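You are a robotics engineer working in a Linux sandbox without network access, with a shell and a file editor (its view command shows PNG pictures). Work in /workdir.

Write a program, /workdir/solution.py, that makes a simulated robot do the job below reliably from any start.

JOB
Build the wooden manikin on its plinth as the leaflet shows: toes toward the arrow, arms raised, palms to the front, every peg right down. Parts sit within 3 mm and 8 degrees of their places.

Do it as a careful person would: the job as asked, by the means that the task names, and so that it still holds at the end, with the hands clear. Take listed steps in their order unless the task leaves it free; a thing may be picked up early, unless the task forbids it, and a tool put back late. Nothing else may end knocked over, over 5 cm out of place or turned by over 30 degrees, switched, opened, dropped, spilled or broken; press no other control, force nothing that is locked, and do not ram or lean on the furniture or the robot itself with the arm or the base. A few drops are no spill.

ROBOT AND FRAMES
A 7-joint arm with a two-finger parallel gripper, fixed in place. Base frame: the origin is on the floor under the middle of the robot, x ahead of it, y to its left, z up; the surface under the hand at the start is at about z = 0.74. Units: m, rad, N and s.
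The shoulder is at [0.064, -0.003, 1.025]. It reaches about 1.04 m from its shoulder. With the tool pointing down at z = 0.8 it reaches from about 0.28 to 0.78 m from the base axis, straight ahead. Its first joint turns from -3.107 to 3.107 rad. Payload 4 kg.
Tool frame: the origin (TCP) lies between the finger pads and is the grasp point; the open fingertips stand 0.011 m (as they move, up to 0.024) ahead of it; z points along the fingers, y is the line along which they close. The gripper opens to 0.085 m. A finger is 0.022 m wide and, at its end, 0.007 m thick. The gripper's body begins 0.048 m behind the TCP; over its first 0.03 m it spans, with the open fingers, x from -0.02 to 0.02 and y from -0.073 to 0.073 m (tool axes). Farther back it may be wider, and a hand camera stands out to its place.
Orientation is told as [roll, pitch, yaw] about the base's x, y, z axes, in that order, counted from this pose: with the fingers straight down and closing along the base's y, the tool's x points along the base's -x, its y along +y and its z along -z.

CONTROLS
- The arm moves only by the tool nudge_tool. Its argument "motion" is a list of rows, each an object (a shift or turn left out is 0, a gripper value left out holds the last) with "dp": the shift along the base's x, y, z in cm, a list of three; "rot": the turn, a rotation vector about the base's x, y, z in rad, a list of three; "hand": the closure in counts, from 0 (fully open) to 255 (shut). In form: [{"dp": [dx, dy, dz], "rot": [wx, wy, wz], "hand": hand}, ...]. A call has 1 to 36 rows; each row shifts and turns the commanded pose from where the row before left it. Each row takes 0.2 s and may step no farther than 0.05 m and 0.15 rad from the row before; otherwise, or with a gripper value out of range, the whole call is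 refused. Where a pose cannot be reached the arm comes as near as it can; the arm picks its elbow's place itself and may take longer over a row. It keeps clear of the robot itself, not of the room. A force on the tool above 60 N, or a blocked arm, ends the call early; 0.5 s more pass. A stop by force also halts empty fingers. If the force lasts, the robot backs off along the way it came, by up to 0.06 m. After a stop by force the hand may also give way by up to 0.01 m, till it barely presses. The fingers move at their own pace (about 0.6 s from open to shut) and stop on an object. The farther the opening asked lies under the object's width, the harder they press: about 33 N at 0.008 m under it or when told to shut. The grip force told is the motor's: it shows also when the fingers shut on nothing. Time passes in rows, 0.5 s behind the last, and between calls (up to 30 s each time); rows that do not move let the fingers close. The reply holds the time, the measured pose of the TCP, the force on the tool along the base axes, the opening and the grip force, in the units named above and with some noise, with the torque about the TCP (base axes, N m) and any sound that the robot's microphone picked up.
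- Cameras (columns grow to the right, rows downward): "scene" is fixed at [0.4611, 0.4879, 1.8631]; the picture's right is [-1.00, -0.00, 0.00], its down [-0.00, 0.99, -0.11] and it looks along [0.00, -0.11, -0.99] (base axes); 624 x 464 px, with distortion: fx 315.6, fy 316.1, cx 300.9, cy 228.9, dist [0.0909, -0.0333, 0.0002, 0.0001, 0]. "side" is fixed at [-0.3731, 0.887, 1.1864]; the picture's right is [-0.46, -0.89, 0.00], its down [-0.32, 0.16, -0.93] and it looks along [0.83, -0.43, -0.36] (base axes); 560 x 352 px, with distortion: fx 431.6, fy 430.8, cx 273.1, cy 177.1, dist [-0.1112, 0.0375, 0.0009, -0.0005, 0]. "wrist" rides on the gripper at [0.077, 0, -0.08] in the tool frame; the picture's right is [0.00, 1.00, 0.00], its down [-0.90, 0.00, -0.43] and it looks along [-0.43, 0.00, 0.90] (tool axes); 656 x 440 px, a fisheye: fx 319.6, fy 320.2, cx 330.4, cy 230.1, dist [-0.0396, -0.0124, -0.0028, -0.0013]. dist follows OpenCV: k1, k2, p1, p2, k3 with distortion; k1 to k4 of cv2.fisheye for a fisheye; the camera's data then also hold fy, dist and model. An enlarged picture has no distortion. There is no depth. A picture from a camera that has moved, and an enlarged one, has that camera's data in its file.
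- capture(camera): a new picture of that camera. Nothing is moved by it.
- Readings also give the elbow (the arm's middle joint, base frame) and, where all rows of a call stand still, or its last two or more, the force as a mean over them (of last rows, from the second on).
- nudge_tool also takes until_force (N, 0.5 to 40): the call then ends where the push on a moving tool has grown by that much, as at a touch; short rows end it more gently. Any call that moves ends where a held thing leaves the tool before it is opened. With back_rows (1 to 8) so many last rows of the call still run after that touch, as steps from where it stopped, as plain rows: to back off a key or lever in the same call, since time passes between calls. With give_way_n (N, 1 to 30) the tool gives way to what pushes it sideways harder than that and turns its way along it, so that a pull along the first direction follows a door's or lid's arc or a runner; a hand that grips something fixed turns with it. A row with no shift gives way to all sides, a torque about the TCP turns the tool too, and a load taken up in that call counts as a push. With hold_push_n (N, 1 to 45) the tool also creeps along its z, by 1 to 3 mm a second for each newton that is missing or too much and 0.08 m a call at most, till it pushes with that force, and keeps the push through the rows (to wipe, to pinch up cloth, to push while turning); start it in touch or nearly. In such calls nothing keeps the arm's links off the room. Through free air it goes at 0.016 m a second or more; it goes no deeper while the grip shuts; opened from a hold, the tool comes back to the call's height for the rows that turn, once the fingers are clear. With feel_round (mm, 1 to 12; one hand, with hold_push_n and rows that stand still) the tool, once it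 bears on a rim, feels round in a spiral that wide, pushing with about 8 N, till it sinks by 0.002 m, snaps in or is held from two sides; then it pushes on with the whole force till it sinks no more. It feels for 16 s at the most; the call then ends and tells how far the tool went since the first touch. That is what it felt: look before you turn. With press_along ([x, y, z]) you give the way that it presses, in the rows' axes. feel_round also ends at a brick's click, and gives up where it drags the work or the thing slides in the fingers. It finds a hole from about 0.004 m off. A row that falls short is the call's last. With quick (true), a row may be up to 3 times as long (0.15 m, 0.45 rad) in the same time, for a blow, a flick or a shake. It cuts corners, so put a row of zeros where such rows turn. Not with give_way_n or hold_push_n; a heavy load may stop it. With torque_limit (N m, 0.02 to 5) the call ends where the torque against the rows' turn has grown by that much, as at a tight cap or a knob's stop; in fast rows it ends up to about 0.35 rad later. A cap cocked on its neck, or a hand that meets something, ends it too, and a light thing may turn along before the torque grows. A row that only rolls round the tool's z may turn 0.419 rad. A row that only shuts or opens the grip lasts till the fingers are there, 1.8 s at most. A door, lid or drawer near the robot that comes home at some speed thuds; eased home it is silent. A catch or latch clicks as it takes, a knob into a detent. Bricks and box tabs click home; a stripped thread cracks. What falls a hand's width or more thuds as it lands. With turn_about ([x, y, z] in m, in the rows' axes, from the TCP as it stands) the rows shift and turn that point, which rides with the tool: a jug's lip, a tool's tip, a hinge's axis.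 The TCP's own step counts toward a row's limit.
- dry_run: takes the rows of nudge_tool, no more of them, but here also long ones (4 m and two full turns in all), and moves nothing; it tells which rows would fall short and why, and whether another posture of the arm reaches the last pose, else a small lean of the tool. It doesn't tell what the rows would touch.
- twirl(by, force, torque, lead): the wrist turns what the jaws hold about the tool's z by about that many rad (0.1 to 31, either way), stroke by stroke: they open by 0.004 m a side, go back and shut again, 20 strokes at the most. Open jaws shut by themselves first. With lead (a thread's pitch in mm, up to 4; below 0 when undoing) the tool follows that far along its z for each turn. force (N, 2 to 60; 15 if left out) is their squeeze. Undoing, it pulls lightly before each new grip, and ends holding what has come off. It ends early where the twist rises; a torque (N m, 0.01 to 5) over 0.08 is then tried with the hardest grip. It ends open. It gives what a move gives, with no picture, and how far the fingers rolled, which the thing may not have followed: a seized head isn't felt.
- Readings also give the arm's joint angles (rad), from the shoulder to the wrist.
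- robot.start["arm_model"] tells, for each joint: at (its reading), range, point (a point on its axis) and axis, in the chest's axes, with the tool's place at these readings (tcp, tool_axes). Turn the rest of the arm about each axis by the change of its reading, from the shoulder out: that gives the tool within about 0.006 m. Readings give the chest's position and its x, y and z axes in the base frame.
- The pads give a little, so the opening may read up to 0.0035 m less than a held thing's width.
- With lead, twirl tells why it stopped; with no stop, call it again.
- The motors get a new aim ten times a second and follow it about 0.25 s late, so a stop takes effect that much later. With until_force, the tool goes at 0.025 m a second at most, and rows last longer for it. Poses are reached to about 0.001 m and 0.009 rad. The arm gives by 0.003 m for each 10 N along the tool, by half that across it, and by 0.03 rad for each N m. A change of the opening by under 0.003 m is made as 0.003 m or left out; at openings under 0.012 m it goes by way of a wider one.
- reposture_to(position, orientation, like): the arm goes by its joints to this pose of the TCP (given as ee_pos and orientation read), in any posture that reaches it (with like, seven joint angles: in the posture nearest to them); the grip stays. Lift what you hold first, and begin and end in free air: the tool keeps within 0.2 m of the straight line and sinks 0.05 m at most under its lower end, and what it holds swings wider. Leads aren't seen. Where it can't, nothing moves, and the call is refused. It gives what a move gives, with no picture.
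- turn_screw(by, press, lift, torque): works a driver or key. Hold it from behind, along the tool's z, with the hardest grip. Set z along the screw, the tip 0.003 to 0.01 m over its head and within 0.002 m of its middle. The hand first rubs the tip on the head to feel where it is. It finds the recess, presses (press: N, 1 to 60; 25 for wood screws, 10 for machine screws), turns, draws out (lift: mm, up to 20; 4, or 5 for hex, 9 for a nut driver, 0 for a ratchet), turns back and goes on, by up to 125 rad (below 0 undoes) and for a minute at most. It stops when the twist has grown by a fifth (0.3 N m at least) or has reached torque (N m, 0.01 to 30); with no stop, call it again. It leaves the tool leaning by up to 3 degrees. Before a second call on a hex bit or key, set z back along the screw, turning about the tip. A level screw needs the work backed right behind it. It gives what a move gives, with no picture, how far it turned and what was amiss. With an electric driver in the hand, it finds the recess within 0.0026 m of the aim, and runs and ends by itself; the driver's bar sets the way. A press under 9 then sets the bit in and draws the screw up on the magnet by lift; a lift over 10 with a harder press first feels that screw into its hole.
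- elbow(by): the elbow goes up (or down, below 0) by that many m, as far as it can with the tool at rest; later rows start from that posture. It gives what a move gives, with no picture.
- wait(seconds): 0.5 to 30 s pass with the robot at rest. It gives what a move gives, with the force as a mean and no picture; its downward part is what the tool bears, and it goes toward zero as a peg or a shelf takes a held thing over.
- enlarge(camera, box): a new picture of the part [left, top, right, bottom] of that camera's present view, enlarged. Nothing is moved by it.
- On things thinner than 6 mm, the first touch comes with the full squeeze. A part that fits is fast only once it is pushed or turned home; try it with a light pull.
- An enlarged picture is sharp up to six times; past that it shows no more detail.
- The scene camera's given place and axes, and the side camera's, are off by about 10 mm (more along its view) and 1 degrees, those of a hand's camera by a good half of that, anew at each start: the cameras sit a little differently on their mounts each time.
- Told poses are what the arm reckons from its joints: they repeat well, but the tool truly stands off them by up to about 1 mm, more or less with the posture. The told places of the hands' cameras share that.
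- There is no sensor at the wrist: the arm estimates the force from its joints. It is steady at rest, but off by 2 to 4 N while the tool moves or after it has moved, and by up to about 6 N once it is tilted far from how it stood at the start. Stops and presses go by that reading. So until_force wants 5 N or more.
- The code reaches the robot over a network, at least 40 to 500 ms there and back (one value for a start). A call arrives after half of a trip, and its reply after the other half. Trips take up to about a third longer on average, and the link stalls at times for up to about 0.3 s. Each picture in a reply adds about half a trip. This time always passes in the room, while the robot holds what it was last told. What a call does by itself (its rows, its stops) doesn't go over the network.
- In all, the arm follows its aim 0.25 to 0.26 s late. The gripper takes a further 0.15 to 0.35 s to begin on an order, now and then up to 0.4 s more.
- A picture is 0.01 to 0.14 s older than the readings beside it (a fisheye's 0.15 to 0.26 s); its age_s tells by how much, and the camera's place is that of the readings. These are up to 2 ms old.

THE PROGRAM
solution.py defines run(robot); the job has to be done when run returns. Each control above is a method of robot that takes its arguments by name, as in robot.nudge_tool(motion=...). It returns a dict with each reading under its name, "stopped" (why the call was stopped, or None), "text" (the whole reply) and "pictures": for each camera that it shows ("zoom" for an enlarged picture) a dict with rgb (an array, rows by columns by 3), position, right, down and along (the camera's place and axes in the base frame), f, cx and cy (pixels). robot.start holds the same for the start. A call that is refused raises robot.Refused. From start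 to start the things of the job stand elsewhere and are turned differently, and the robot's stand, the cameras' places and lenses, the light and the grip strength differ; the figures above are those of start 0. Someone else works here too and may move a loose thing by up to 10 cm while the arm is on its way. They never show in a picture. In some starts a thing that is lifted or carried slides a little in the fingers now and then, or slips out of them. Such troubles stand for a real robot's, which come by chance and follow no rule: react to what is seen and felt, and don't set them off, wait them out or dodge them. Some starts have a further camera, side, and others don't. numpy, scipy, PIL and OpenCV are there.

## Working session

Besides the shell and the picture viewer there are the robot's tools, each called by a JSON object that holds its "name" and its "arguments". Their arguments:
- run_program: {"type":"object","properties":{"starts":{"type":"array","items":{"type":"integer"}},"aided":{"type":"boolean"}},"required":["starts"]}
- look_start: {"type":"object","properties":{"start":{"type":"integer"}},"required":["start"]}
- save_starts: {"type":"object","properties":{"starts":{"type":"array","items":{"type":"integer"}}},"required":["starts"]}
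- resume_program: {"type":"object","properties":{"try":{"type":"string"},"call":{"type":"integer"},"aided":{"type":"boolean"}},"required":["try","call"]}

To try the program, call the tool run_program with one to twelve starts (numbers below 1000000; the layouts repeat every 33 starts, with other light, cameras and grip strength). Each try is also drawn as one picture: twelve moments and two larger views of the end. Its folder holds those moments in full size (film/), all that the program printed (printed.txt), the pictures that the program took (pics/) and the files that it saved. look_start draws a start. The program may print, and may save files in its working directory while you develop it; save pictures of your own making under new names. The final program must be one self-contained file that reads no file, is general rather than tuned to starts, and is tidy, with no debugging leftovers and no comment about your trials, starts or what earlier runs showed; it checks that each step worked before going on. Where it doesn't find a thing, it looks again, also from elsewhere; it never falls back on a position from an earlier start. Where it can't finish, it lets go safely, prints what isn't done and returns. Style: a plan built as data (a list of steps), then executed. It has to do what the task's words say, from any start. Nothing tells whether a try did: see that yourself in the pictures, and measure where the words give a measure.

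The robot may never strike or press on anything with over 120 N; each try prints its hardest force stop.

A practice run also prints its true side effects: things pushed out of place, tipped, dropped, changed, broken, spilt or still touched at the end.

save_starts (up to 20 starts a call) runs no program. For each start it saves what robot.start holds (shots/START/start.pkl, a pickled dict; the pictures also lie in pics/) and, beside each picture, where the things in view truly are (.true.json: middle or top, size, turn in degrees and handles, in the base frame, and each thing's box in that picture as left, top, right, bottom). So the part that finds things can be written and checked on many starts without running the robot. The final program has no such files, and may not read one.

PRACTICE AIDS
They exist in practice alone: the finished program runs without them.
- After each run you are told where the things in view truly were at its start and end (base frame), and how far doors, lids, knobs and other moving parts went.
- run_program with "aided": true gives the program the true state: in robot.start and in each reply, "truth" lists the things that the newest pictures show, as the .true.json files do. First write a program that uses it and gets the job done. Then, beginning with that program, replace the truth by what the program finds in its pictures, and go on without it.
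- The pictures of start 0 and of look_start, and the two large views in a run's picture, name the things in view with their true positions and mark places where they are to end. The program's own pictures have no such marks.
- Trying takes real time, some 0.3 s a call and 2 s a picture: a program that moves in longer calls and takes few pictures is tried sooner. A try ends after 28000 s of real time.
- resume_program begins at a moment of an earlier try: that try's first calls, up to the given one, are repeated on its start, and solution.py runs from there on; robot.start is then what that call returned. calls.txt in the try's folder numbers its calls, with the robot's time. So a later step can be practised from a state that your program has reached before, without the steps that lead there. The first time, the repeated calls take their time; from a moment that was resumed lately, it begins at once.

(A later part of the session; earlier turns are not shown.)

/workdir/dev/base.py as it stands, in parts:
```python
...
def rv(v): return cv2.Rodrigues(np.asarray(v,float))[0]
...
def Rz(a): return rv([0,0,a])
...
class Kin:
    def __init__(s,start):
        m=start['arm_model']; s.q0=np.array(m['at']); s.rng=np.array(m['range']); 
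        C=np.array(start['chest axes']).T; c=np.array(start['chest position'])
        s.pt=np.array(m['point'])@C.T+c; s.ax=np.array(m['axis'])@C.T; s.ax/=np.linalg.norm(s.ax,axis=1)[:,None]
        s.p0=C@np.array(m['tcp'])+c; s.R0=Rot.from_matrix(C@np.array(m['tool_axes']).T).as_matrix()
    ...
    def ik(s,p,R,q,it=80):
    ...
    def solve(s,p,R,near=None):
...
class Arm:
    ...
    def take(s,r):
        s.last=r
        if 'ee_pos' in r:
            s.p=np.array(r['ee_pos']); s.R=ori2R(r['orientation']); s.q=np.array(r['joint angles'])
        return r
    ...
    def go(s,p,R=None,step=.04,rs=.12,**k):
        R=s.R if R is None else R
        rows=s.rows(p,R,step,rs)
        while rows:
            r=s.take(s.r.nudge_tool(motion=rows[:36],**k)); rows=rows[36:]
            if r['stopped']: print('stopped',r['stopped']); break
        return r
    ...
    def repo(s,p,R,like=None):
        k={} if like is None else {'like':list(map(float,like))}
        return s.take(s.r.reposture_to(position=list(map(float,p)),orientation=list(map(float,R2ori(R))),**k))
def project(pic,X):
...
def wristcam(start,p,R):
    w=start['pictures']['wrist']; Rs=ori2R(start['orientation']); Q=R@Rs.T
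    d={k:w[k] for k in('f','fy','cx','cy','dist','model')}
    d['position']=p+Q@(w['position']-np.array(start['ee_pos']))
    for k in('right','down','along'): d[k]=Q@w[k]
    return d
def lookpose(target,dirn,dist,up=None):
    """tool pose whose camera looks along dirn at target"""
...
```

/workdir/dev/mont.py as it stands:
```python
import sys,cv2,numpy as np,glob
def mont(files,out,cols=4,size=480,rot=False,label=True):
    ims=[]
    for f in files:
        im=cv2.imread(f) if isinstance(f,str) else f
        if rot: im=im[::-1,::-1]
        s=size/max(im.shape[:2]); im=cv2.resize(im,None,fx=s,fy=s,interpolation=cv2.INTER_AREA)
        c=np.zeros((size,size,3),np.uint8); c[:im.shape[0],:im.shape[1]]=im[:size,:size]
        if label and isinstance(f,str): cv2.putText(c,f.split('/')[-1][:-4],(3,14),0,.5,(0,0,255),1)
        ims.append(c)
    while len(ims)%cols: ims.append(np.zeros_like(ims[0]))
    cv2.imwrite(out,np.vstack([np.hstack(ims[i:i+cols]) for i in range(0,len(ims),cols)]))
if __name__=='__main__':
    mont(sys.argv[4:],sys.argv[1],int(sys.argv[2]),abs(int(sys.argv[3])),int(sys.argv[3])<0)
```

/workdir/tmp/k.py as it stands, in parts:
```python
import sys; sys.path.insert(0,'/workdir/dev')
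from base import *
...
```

View /workdir/tmp/b.png

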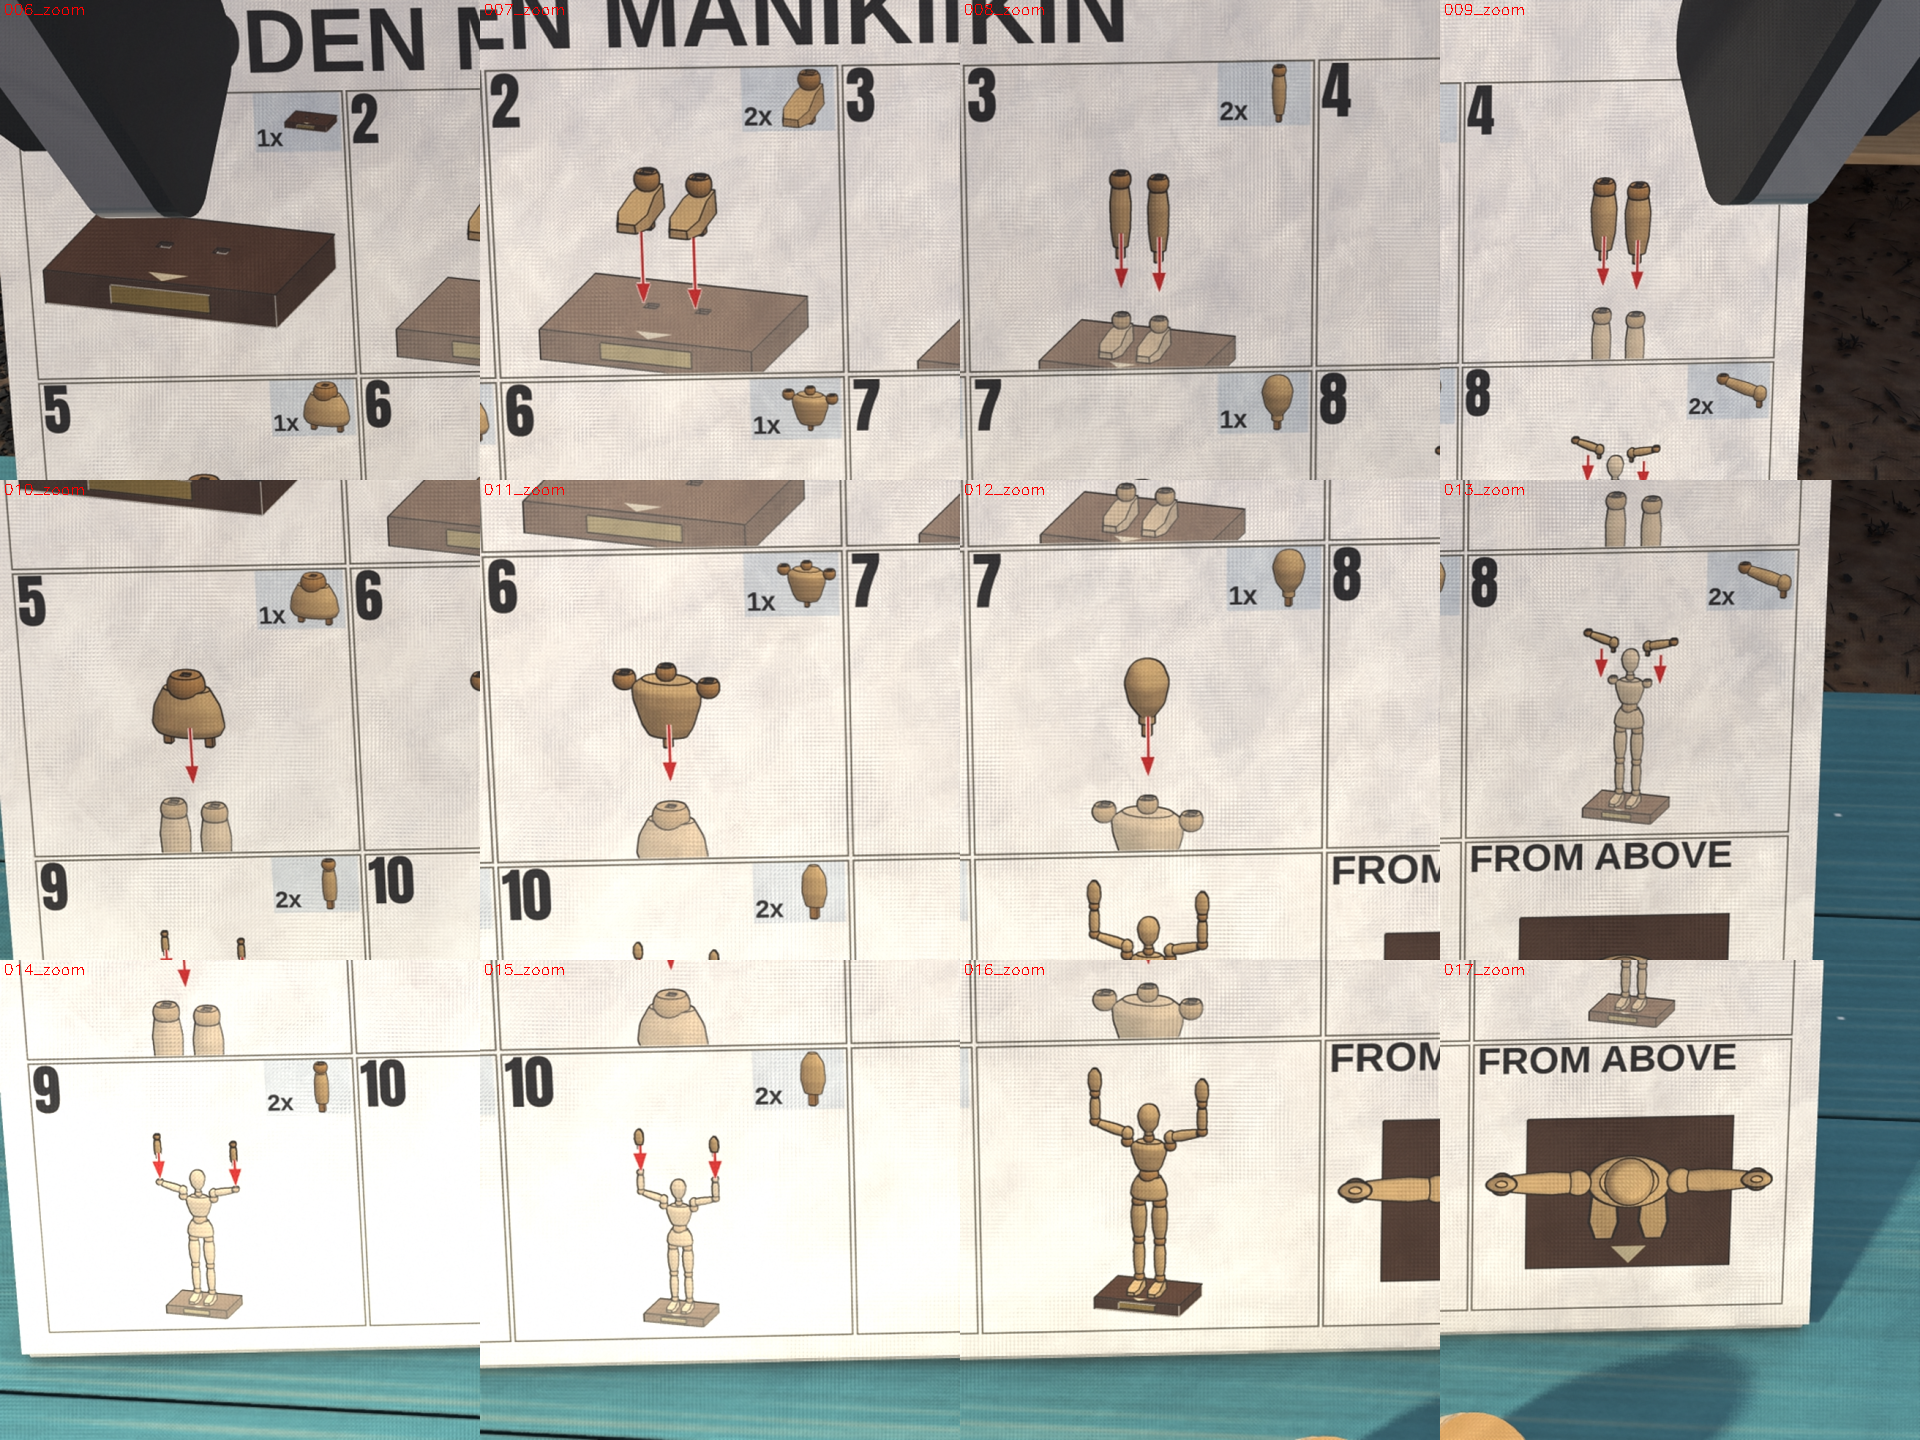

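```bash
cd /workdir; cat > solution.py <<'E'
import sys; sys.path.insert(0,'/workdir/dev')
from base import *
LOG=[]
def zoom(A,X,size,tag=''):
    cam=wristcam(A.r.start,A.p,A.R); u=project(cam,X)[0]; d=np.linalg.norm(X-cam['position'])
    h=size/2/d*cam['f']
    box=[int(max(0,u[0]-h)),int(max(0,u[1]-h)),int(min(656,u[0]+h)),int(min(440,u[1]+h))]
    r=A.r.enlarge(camera='wrist',box=box); 
    LOG.append(dict(tag=tag,X=X,p=A.p,R=A.R,q=A.q,pic=r['pictures']['zoom'],box=box,r={k:v for k,v in r.items() if k!='pictures'}))
    cv2.imwrite(f'v_{len(LOG)-1:02d}_{tag}.png',r['pictures']['zoom']['rgb'][...,::-1])
def look(A,X,az,el,dist,flip=False):
    a=np.array([np.cos(az)*np.cos(el),np.sin(az)*np.cos(el),-np.sin(el)]); right=np.array([np.sin(az),-np.cos(az),0])*(-1 if flip else 1)
    p,R=lookpose(X,a,dist,right)
    if p[0]>.66 and p[1]>-.25: return False
    q=A.kin.solve(p,R,A.q)
    if q is None: print('no ik',p); return False
    try:
        if A.p[2]<.97: A.go([A.p[0],A.p[1],.98])
        hi=np.array([p[0],p[1],max(p[2],.98)])
        r=A.repo(hi,R,A.kin.ik(hi,R,q) if A.kin.ik(hi,R,q) is not None else q)
        A.go(p,R)
        A.take(A.r.wait(seconds=.5))
    except A.r.Refused as e:
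        print('refused',e); return False
    print(round(r['t']),r['stopped'],A.q,np.round(A.p-p,4))
    return True
def run(robot):
    A=Arm(robot)
    T=robot.start['truth']
    for i in (0,1,2,3,10,11,6,7,8,9):
        t=T[i]; X=np.array(t['centre']); n=t['name'].split()[-1]; yaw=np.radians(t['yaw'])
        az0=np.arctan2(X[1],X[0])
        size=.17 if n=='plinth' else .11
        if look(A,X,az0+np.pi,np.pi/2,.24): zoom(A,X,size,n+'_top')
        for k in (0,1):
            a=yaw+k*np.pi/2
            if np.cos(a-az0)<0: a+=np.pi
            for aa,fl,el,d in ((a,True,.45,.26),(a,False,.6,.3),(a+np.pi,True,.45,.26),(a+np.pi,False,.6,.3)):
                if look(A,X,aa,el,d,fl): zoom(A,X,size,n+f'_s{k}'); break
    pickle.dump(LOG,open('log.pkl','wb'))
E
```

```text
(no output)
```

{"name": "run_program", "arguments": {"starts": [3], "aided": true}}

```text
start 3: the program ran to its end; ended at 272 s after 117 calls; force stops 0; side effects: none; picture: runs/007_start3/film.png
truly, at the start (base frame, m): weighted plinth middle [0.505, -0.092, 0.75], turned 167.0 degrees; manikin hips middle [0.631, -0.037, 0.77], turned -173.0 degrees; manikin chest middle [0.464, -0.52, 0.775], turned 2.0 degrees; manikin head middle [0.336, -0.199, 0.771], turned 152.0 degrees; manikin foot middle [0.312, 0.285, 0.754], turned -109.0 degrees; manikin shin middle [0.4, 0.18, 0.784], turned -87.0 degrees; manikin thigh middle [0.329, 0.237, 0.752], turned 40.0 degrees; manikin upper arm middle [0.47, -0.29, 0.766], turned 90.0 degrees; manikin forearm middle [0.34, -0.382, 0.769], turned 34.0 degrees; manikin hand middle [0.48, 0.006, 0.764], turned -126.0 degrees; manikin foot middle [0.355, -0.071, 0.754], turned -159.0 degrees; manikin shin middle [0.404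, 0.12, 0.784], turned -87.0 degrees; manikin thigh middle [0.511, 0.336, 0.752], turned -56.0 degrees; manikin upper arm middle [0.47, -0.431, 0.766], turned -90.0 degrees; manikin forearm middle [0.719, -0.226, 0.769], turned 108.0 degrees; manikin hand middle [0.6, -0.518, 0.764], turned 130.0 degrees
truly, at the end (base frame, m): weighted plinth middle [0.505, -0.092, 0.75], turned 167.0 degrees; manikin hips middle [0.631, -0.037, 0.77], turned -173.0 degrees; manikin chest middle [0.464, -0.52, 0.775], turned 2.0 degrees; manikin head middle [0.336, -0.199, 0.771], turned 152.0 degrees; manikin foot middle [0.312, 0.285, 0.754], turned -109.0 degrees; manikin shin middle [0.4, 0.18, 0.784], turned -87.0 degrees; manikin thigh middle [0.329, 0.237, 0.752], turned 40.0 degrees; manikin upper arm middle [0.47, -0.29, 0.766], turned 90.0 degrees; manikin forearm middle [0.34, -0.382, 0.769], turned 34.0 degrees; manikin hand middle [0.48, 0.006, 0.764], turned -126.0 degrees; manikin foot middle [0.355, -0.071, 0.754], turned -159.0 degrees; manikin shin middle [0.404, 0.12, 0.784], turned -87.0 degrees; manikin thigh middle [0.511, 0.336, 0.752], turned -56.0 degrees; manikin upper arm middle [0.47, -0.431, 0.766], turned -90.0 degrees; manikin forearm middle [0.719, -0.226, 0.769], turned 108.0 degrees; manikin hand middle [0.6, -0.518, 0.764], turned 130.0 degrees
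 0.0008 -0.0002 -0.0008]
35 None [ 0.436  0.925 -0.093  1.216 -2.428 -1.363 -2.232] [-0.0002 -0.0001  0.0007]
no ik [ 0.48734878 -0.54616674  0.90964756]
49 None [-1.299  0.798  0.194  1.485 -0.977  1.061 -1.086] [ 0.0003  0.0002 -0.    ]
59 None [-0.483  0.634 -0.003  1.843 -1.991 -0.637 -2.007] [0.     0.0002 0.0001]
72 None [-0.375  0.649  0.354  1.548 -0.131  1.424 -2.915] [-0.0001  0.0006  0.0004]
no ik [ 0.2265163  -0.14078648  0.86984451]
no ik [ 0.17667101 -0.11428327  0.85196225]
refused it found no way there; nothing moved
no ik [ 0.49532899 -0.28371673  0.85196225]
88 None [0.258 0.628 0.101 1.885 0.517 1.134 0.576] [-0.0002  0.0004  0.0001]
99 None [-0.552  0.653 -0.511  1.686  0.253  1.328  2.896] [0.     0.0005 0.0002]
no ik [ 0.23923793 -0.1154369   0.85284451]
108 None [-2.557  1.306 -0.496  2.262 -0.314  0.892  2.801] [0.0002 0.0005 0.0001]
122 None [ 0.866  0.496 -0.033  2.358  0.817  0.866  0.311] [-0.0004 -0.0005 -0.0003]
133 None [ 0.099  0.703 -0.387  1.422  0.182  1.501  2.92 ] [-0.     -0.0008 -0.0006]
148 None [-0.586  0.579 -0.112  1.943 -0.586  1.086 -0.639] [ 0.0001 -0.0005 -0.0001]
no ik [0.28017197 0.11351045 0.88284451]
no ik [0.22379606 0.11055591 0.86496225]
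refused it found no way there; nothing moved
no ik [0.58420394 0.12944409 0.86496225]
160 None [ 1.007  0.738  0.541  1.506 -0.302  1.447 -2.916] [-0.0005  0.0001 -0.    ]
no ik [0.23401205 0.15729565 0.85084451]
no ik [0.19076633 0.12100818 0.83296225]
refused it found no way there; nothing moved
no ik [0.46723367 0.35299182 0.83296225]
176 None [ 1.339  0.749 -0.141  1.705  0.586  1.272  0.457] [ 0.0009 -0.0005  0.0007]
191 None [-0.524  1.03   0.237  0.742 -0.141  1.82  -3.005] [ 0.0003 -0.0001  0.0001]
207 None [-0.03   0.616 -0.136  1.957  1.002  0.946  0.723] [-0.0001  0.0002 -0.0001]
218 None [-1.37   0.476 -0.138  2.3   -1.377  0.583 -0.616] [ 0.0001 -0.0001  0.0004]
227 None [-0.791  0.949  0.318  0.923 -0.176  1.737 -2.936] [ 0.0011 -0.0004 -0.0001]
237 None [-1.452  0.836  0.162  1.415 -0.67   1.389 -0.663] [-0.0004  0.0009  0.0004]
no ik [ 0.27066122 -0.27920103  0.86784451]
no ik [ 0.23909295 -0.23239914  0.84996225]
no ik [ 0.40933878 -0.48479897  0.86784451]
no ik [ 0.44090705 -0.53160086  0.84996225]
250 None [ 0.201  0.827  0.379  1.218 -0.213  1.587 -2.965] [ 0.0002  0.0002 -0.    ]
260 None [-0.707  0.525  0.164  2.192 -1.007  0.923 -0.508] [-0.0008 -0.0004 -0.0007]
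270 None [ 0.763  0.429 -0.126  2.461  1.354  0.747  0.384] [ 0.0001 -0.001  -0.0002]
```

```bash
cd /workdir; ls runs/007_start3/v_* | wc -l; python3 dev/mont.py tmp/a.png 4 480 $(ls runs/007_start3/v_* | head -12); python3 dev/mont.py tmp/b.png 4 480 $(ls runs/007_start3/v_* | tail -n +13)
```

```text
23
```

View /workdir/tmp/a.png

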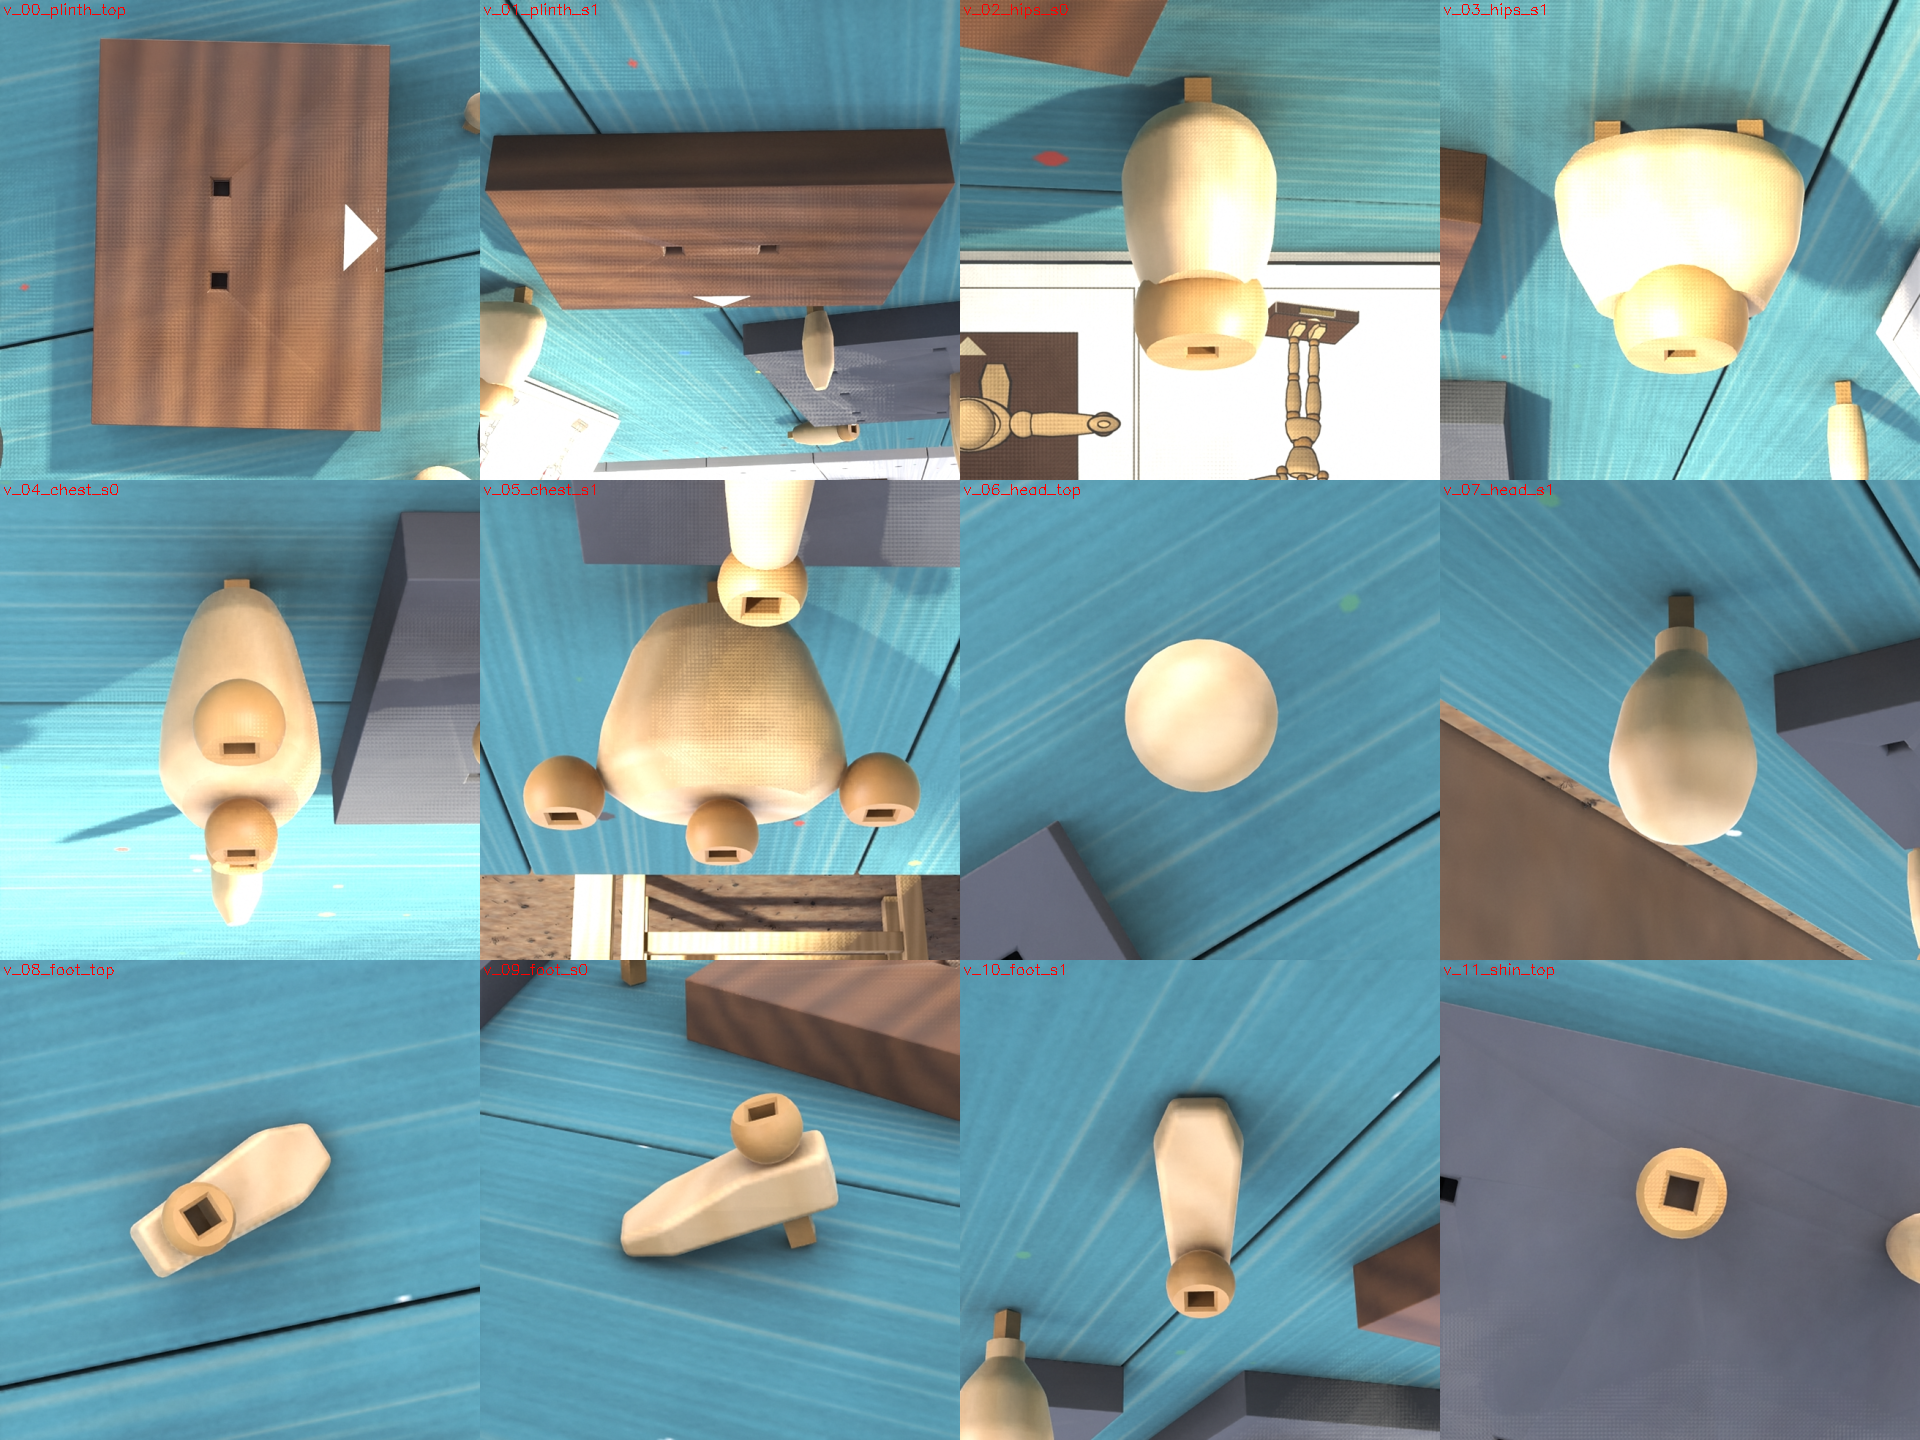

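View /workdir/tmp/b.png

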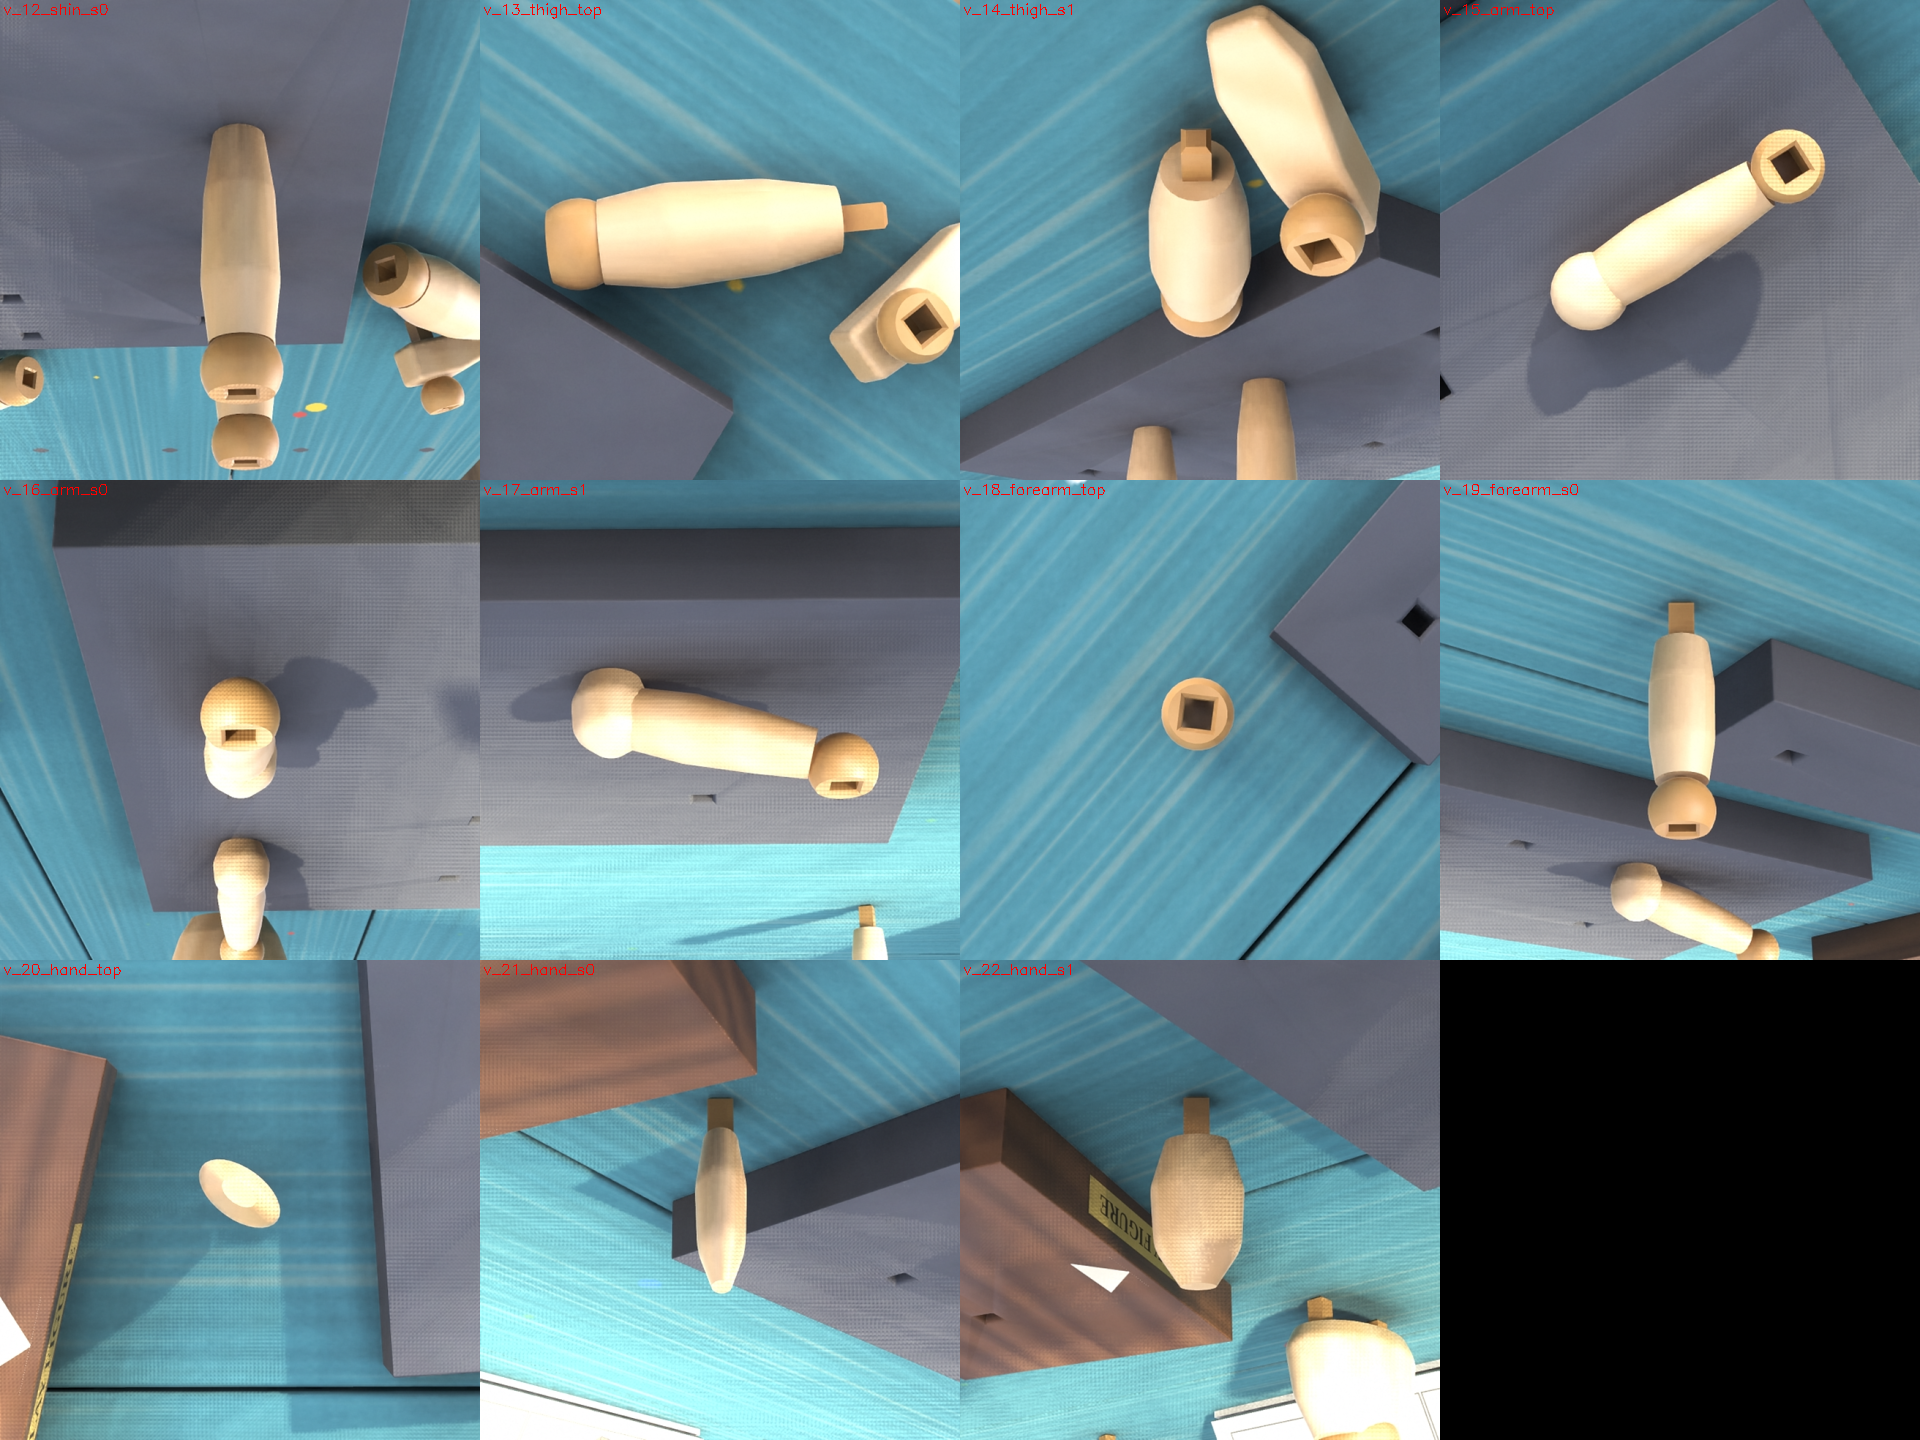

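```bash
cd /workdir; python3 - <<'E'
import cv2,numpy as np,glob
def crop(i,c,h):
    im=cv2.imread(glob.glob(f'runs/007_start3/v_{i:02d}*')[0]); s=656/480
    x,y=int(c[0]*s),int(c[1]*s); return cv2.resize(im[y-h:y+h,x-h:x+h],(500,500),interpolation=cv2.INTER_CUBIC)
a=[crop(11,(242,233),80),crop(0,(221,234),90),crop(14,(240,160),80),crop(8,(230,240),160),crop(9,(250,215),170),crop(10,(238,248),170)]
cv2.imwrite('tmp/a.png',np.vstack([np.hstack(a[:3]),np.hstack(a[3:])]))
import pickle
L=pickle.load(open('runs/007_start3/log.pkl','rb'))
print(L[3]['r']['text'], L[3]['r'].keys(), L[3]['box'],{k:v for k,v in L[3]['pic'].items() if k!='rgb'})
E
```

```text
4.69 times; it has an f, cx and cy of its own dict_keys(['stopped', 'text', '4.69 times; it has an f, cx and cy of its own', 'truth']) [262, 162, 397, 297] {'position': array([0.6016, 0.1951, 0.8839]), 'right': array([9.923e-01, 1.240e-01, 7.000e-04]), 'down': array([ 0.0533, -0.4315,  0.9005]), 'along': array([ 0.1119, -0.8935, -0.4348]), 'f': 1499.8, 'cx': 332.2, 'cy': 330.8, 'age_s': 0.183}
```

View /workdir/tmp/a.png

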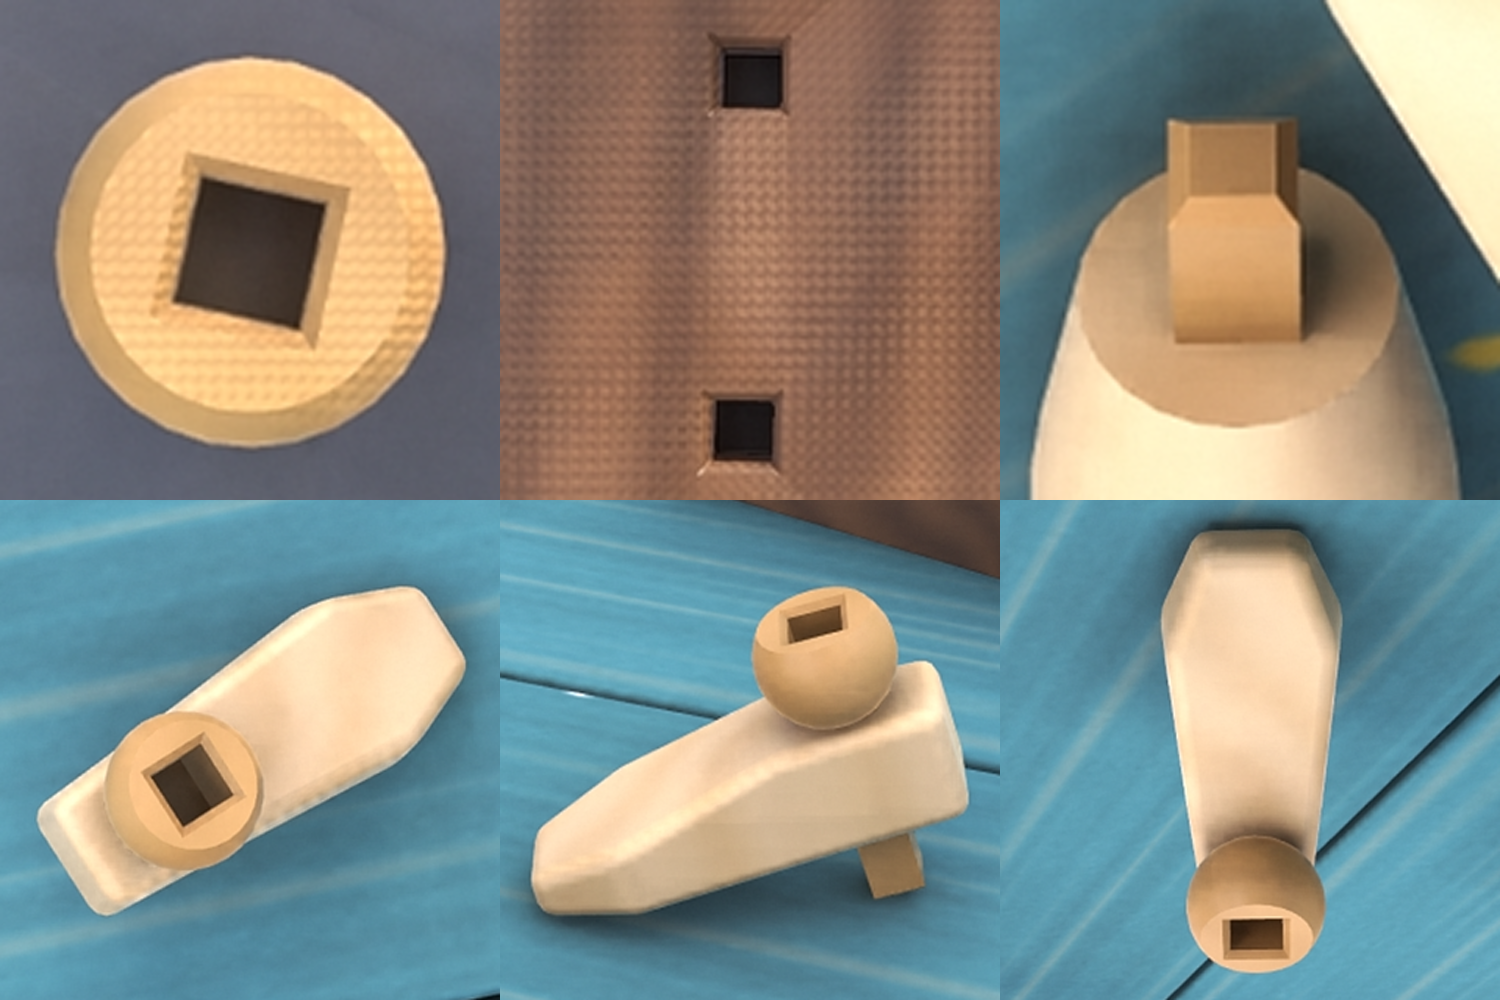

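```bash
cd /workdir/dev; cat > shp.py <<'E'
import numpy as np, cv2
from base import *
N=32
TH=np.arange(N)*2*np.pi/N
def loft(rings):
    return np.vstack([np.c_[r[1]*np.cos(TH),r[-1]*np.sin(TH),np.full(N,r[0])] for r in rings])
def ball(x,z,r,top=None,bot=None):
    hi=np.pi/2-1e-3 if top is None else np.arcsin(min(1,(top-z)/r)); lo=-np.pi/2+1e-3 if bot is None else np.arcsin(max(-1,(bot-z)/r))
    return loft([(z+r*np.sin(a),r*np.cos(a)) for a in np.linspace(lo,hi,13)])+[x,0,0]
def peg(P,x=0):
    w,l=P['pegw'],P['pegl']
    return np.array([[x+a*w,b*w,z] for a in(-1,1) for b in(-1,1) for z in(0,-l+.4)]+[[x+a*(w-.4),b*(w-.4),-l] for a in(-1,1) for b in(-1,1)])
def rings(P,n,k,ratio=None):
    return [((P[f'{n}.z{i}'] if i else 0.),P[f'{n}.r{i}'],P[f'{n}.r{i}'] if ratio is None else (P[f'{n}.r{i}']*ratio if ratio else P[f'{n}.s{i}'])) for i in range(k)]
P0=dict(pegw=3,pegl=10)
def add(n,rs,**k):
    for i,r in enumerate(rs):
        if i: P0[f'{n}.z{i}']=r[0]
        P0[f'{n}.r{i}']=r[1]
        if len(r)>2: P0[f'{n}.s{i}']=r[2]
    for a,b in k.items(): P0[f'{n}.{a}']=b
add('shin',[(0,6.5),(16,8.2),(38,9),(53,7)],bz=59.9,br=9,top=65)
add('thigh',[(0,7.6),(17,11),(39,12),(55,9.7)],bz=60.5,br=10.3,top=67)
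add('forearm',[(0,5.8),(12,7.3),(22,7.4),(35,5.6)],bz=42.5,br=7,top=47)
add('hand',[(0,7.5),(13,11),(24,10.5),(37,4.5)],k=.545)
add('head',[(0,6),(12,11),(22,15.5),(32,17),(42,14.5),(49,9),(52,3)],nr=6,nz=6)
add('hips',[(0,24,14),(7,29.5,18),(18,28,18.5),(36,18,13)],bz=40,br=14,top=49,px=17)
add('chest',[(0,15,10),(14,22,14),(36,28,18),(45,24,14),(48,14,9)],bz=54,br=7.5,top=59,sx=35,sz=43,sr=8.5,stop=49)
add('arm',[(0,7),(14,8.3),(28,7.7),(42,5.8)],ang=17,x0=6,zz0=11,hz=9,hr=9,ex=52.5,ez=24.5,er=7.5,top=29)
add('foot',[],yh=11,wh=8,ym=-28,wm=10.5,yt=-40,wt=6,hh=14,yk=-8,hk=14,ht=5,bz=21.5,br=7.8,top=27,bev=.8)
P0.update({'plinth.a':70,'plinth.b':52.5,'plinth.h':20})
def build(n,P):
    g=lambda k:P[f'{n}.{k}']
    if n in('shin','thigh','forearm'): ps=[loft(rings(P,n,4)),ball(0,g('bz'),g('br'),g('top')),peg(P)]
    if n=='hand': ps=[loft(rings(P,n,4,g('k'))),peg(P)]
    if n=='head':
        r=rings(P,n,7); r[0]=(g('nz'),)+r[0][1:]
        ps=[loft(r),loft([(0,g('nr')),(g('nz')+1,g('nr'))]),peg(P)]
    if n=='hips': ps=[loft(rings(P,n,4,0)),ball(0,g('bz'),g('br'),g('top')),peg(P,g('px')),peg(P,-g('px'))]
    if n=='chest': ps=[loft(rings(P,n,5,0)),ball(0,g('bz'),g('br'),g('top')),ball(g('sx'),g('sz'),g('sr'),g('stop')),ball(-g('sx'),g('sz'),g('sr'),g('stop')),peg(P)]
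    if n=='arm':
        ps=[loft(rings(P,n,4))@rv([0,np.radians(90-g('ang')),0]).T+[g('x0'),0,g('zz0')],ball(0,g('hz'),g('hr'),None,0),ball(g('ex'),g('ez'),g('er'),g('top')),peg(P)]
    if n=='foot':
        wk=g('wh')+(g('wm')-g('wh'))*(g('yk')-g('yh'))/(g('ym')-g('yh')); hm=g('hk')+(g('ht')-g('hk'))*(g('ym')-g('yk'))/(g('yt')-g('yk'))
        st=[(g('yh'),g('wh'),g('hh')),(g('yk'),wk,g('hk')),(g('ym'),g('wm'),hm),(g('yt'),g('wt'),g('ht'))]; b=g('bev'); pts=[]
        for i,(y,w,h) in enumerate(st):
            e=(-b,0,0,b)[i]
            for s in(-1,1):
                pts+=[[s*w,y+e,b],[s*(w-b),y+e,0],[s*w,y+e,h-b],[s*(w-b),y+e,h]]
                if e: pts+=[[s*(w-b),y,b],[s*(w-b),y,h-b]]
        ps=[np.array(pts),ball(0,g('bz'),g('br'),g('top')),peg(P)]
    if n=='plinth': ps=[np.array([[a*g('a'),b*g('b'),z] for a in(-1,1) for b in(-1,1) for z in(0,-g('h'))])]
    return [p*1e-3 for p in ps]
def camRt(pic):
    return Rot.from_matrix(np.stack([pic['right'],pic['down'],pic['along']],1)).as_matrix(),np.array(pic['position'])
def outline(U,step=5):
    hs=[]
    for u in U:
        i=cv2.convexHull(u.astype(np.float32),returnPoints=False).ravel()
        a=u[i]; d=np.roll(a,-1,0)-a; l=np.maximum(np.hypot(*d.T),1e-9); hs.append((i,a,d,l,np.c_[d[:,1],-d[:,0]]/l[:,None]))
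    out=[]
    for k,(i,a,d,l,n) in enumerate(hs):
        c=np.r_[0,np.cumsum(l)]; s=np.arange(step/2,c[-1],step); j=np.searchsorted(c,s)-1; w=(s-c[j])/l[j]
        p=a[j]+d[j]*w[:,None]; ok=np.ones(len(p),bool)
        for m,(_,a2,_,l2,n2) in enumerate(hs):
            if m!=k: 
                g=l2>1e-3
                ok&=(p@n2[g].T-(a2*n2).sum(1)[g]).max(1)>1.5
        out.append((i[j][ok],np.roll(i,-1)[j][ok],w[ok],p[ok],n[j][ok]))
    return out
def edges(img,p,n,rng,wood=None):
    s=np.arange(-rng-2,rng+2.01,.5)
    xy=(p[:,None]+n[:,None]*s[None,:,None]).astype(np.float32)
    v=cv2.remap(img,xy[...,0],xy[...,1],cv2.INTER_LINEAR,borderMode=cv2.BORDER_REPLICATE)
    d=v[:,:-4]-v[:,4:]
    g=np.linalg.norm(d,axis=2); 
    ch=d[...,0]-d[...,2]
    sc=g*np.where(ch>-.1*g,1,.2)*np.exp(-.5*(s[2:-2]/rng/.9)**2)
    j=np.clip(sc.argmax(1),1,g.shape[1]-2); r=np.arange(len(p))
    a,b,c=g[r,j-1],g[r,j],g[r,j+1]; o=np.clip((a-c)/(2*(a-2*b+c)-1e-6),-1,1)
    ins=(p[:,0]>3)&(p[:,1]>3)&(p[:,0]<img.shape[1]-4)&(p[:,1]<img.shape[0]-4)
    return s[2:-2][j]+o*.5,np.clip((b-8)/25,0,1)*ins
E
cat > fitshape.py <<'E'
from shp import *
import sys,json,os
from mont import mont
L=pickle.load(open('/workdir/runs/007_start3/log.pkl','rb'))
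T=L[0]['r']['truth']
import glob
T=json.load(open('/workdir/shots/3/pics/000_scene.true.json'))['things']
P=dict(P0)
def init_pose(n,t):
    X=np.vstack(build(n,P)); c=(X.max(0)+X.min(0))/2
    R=Rz(np.radians(t['yaw']))
    if n=='foot': R=R@rv([np.radians(16),0,0])
    if n=='arm': R=R@Rz(np.pi/2*0)
    if n=='thigh': R=R@rv([0,np.radians(87),0])
    return R,np.array(t['centre'])-R@c
ims=[]
for l in L:
    n=l['tag'].split('_')[0]; t=min(T,key=lambda t:np.linalg.norm(t['centre']-l['X']))
    R,p=init_pose(n,t); C,o=camRt(l['pic']); pic=l['pic']; im=pic['rgb'][...,::-1].copy()
    U=[]
    for X in build(n,P):
        c=(X@R.T+p-o)@C; U.append(c[:,:2]/c[:,2:]*pic['f']+[pic['cx'],pic['cy']])
    for *_,pp,nn in outline(U,3):
        for q in pp: cv2.circle(im,tuple(q.astype(int)),1,(0,0,255),-1)
    ims.append(im)
mont(ims,'/workdir/tmp/a.png',6,320)
E
python3 fitshape.py
```

```text
(no output)
```

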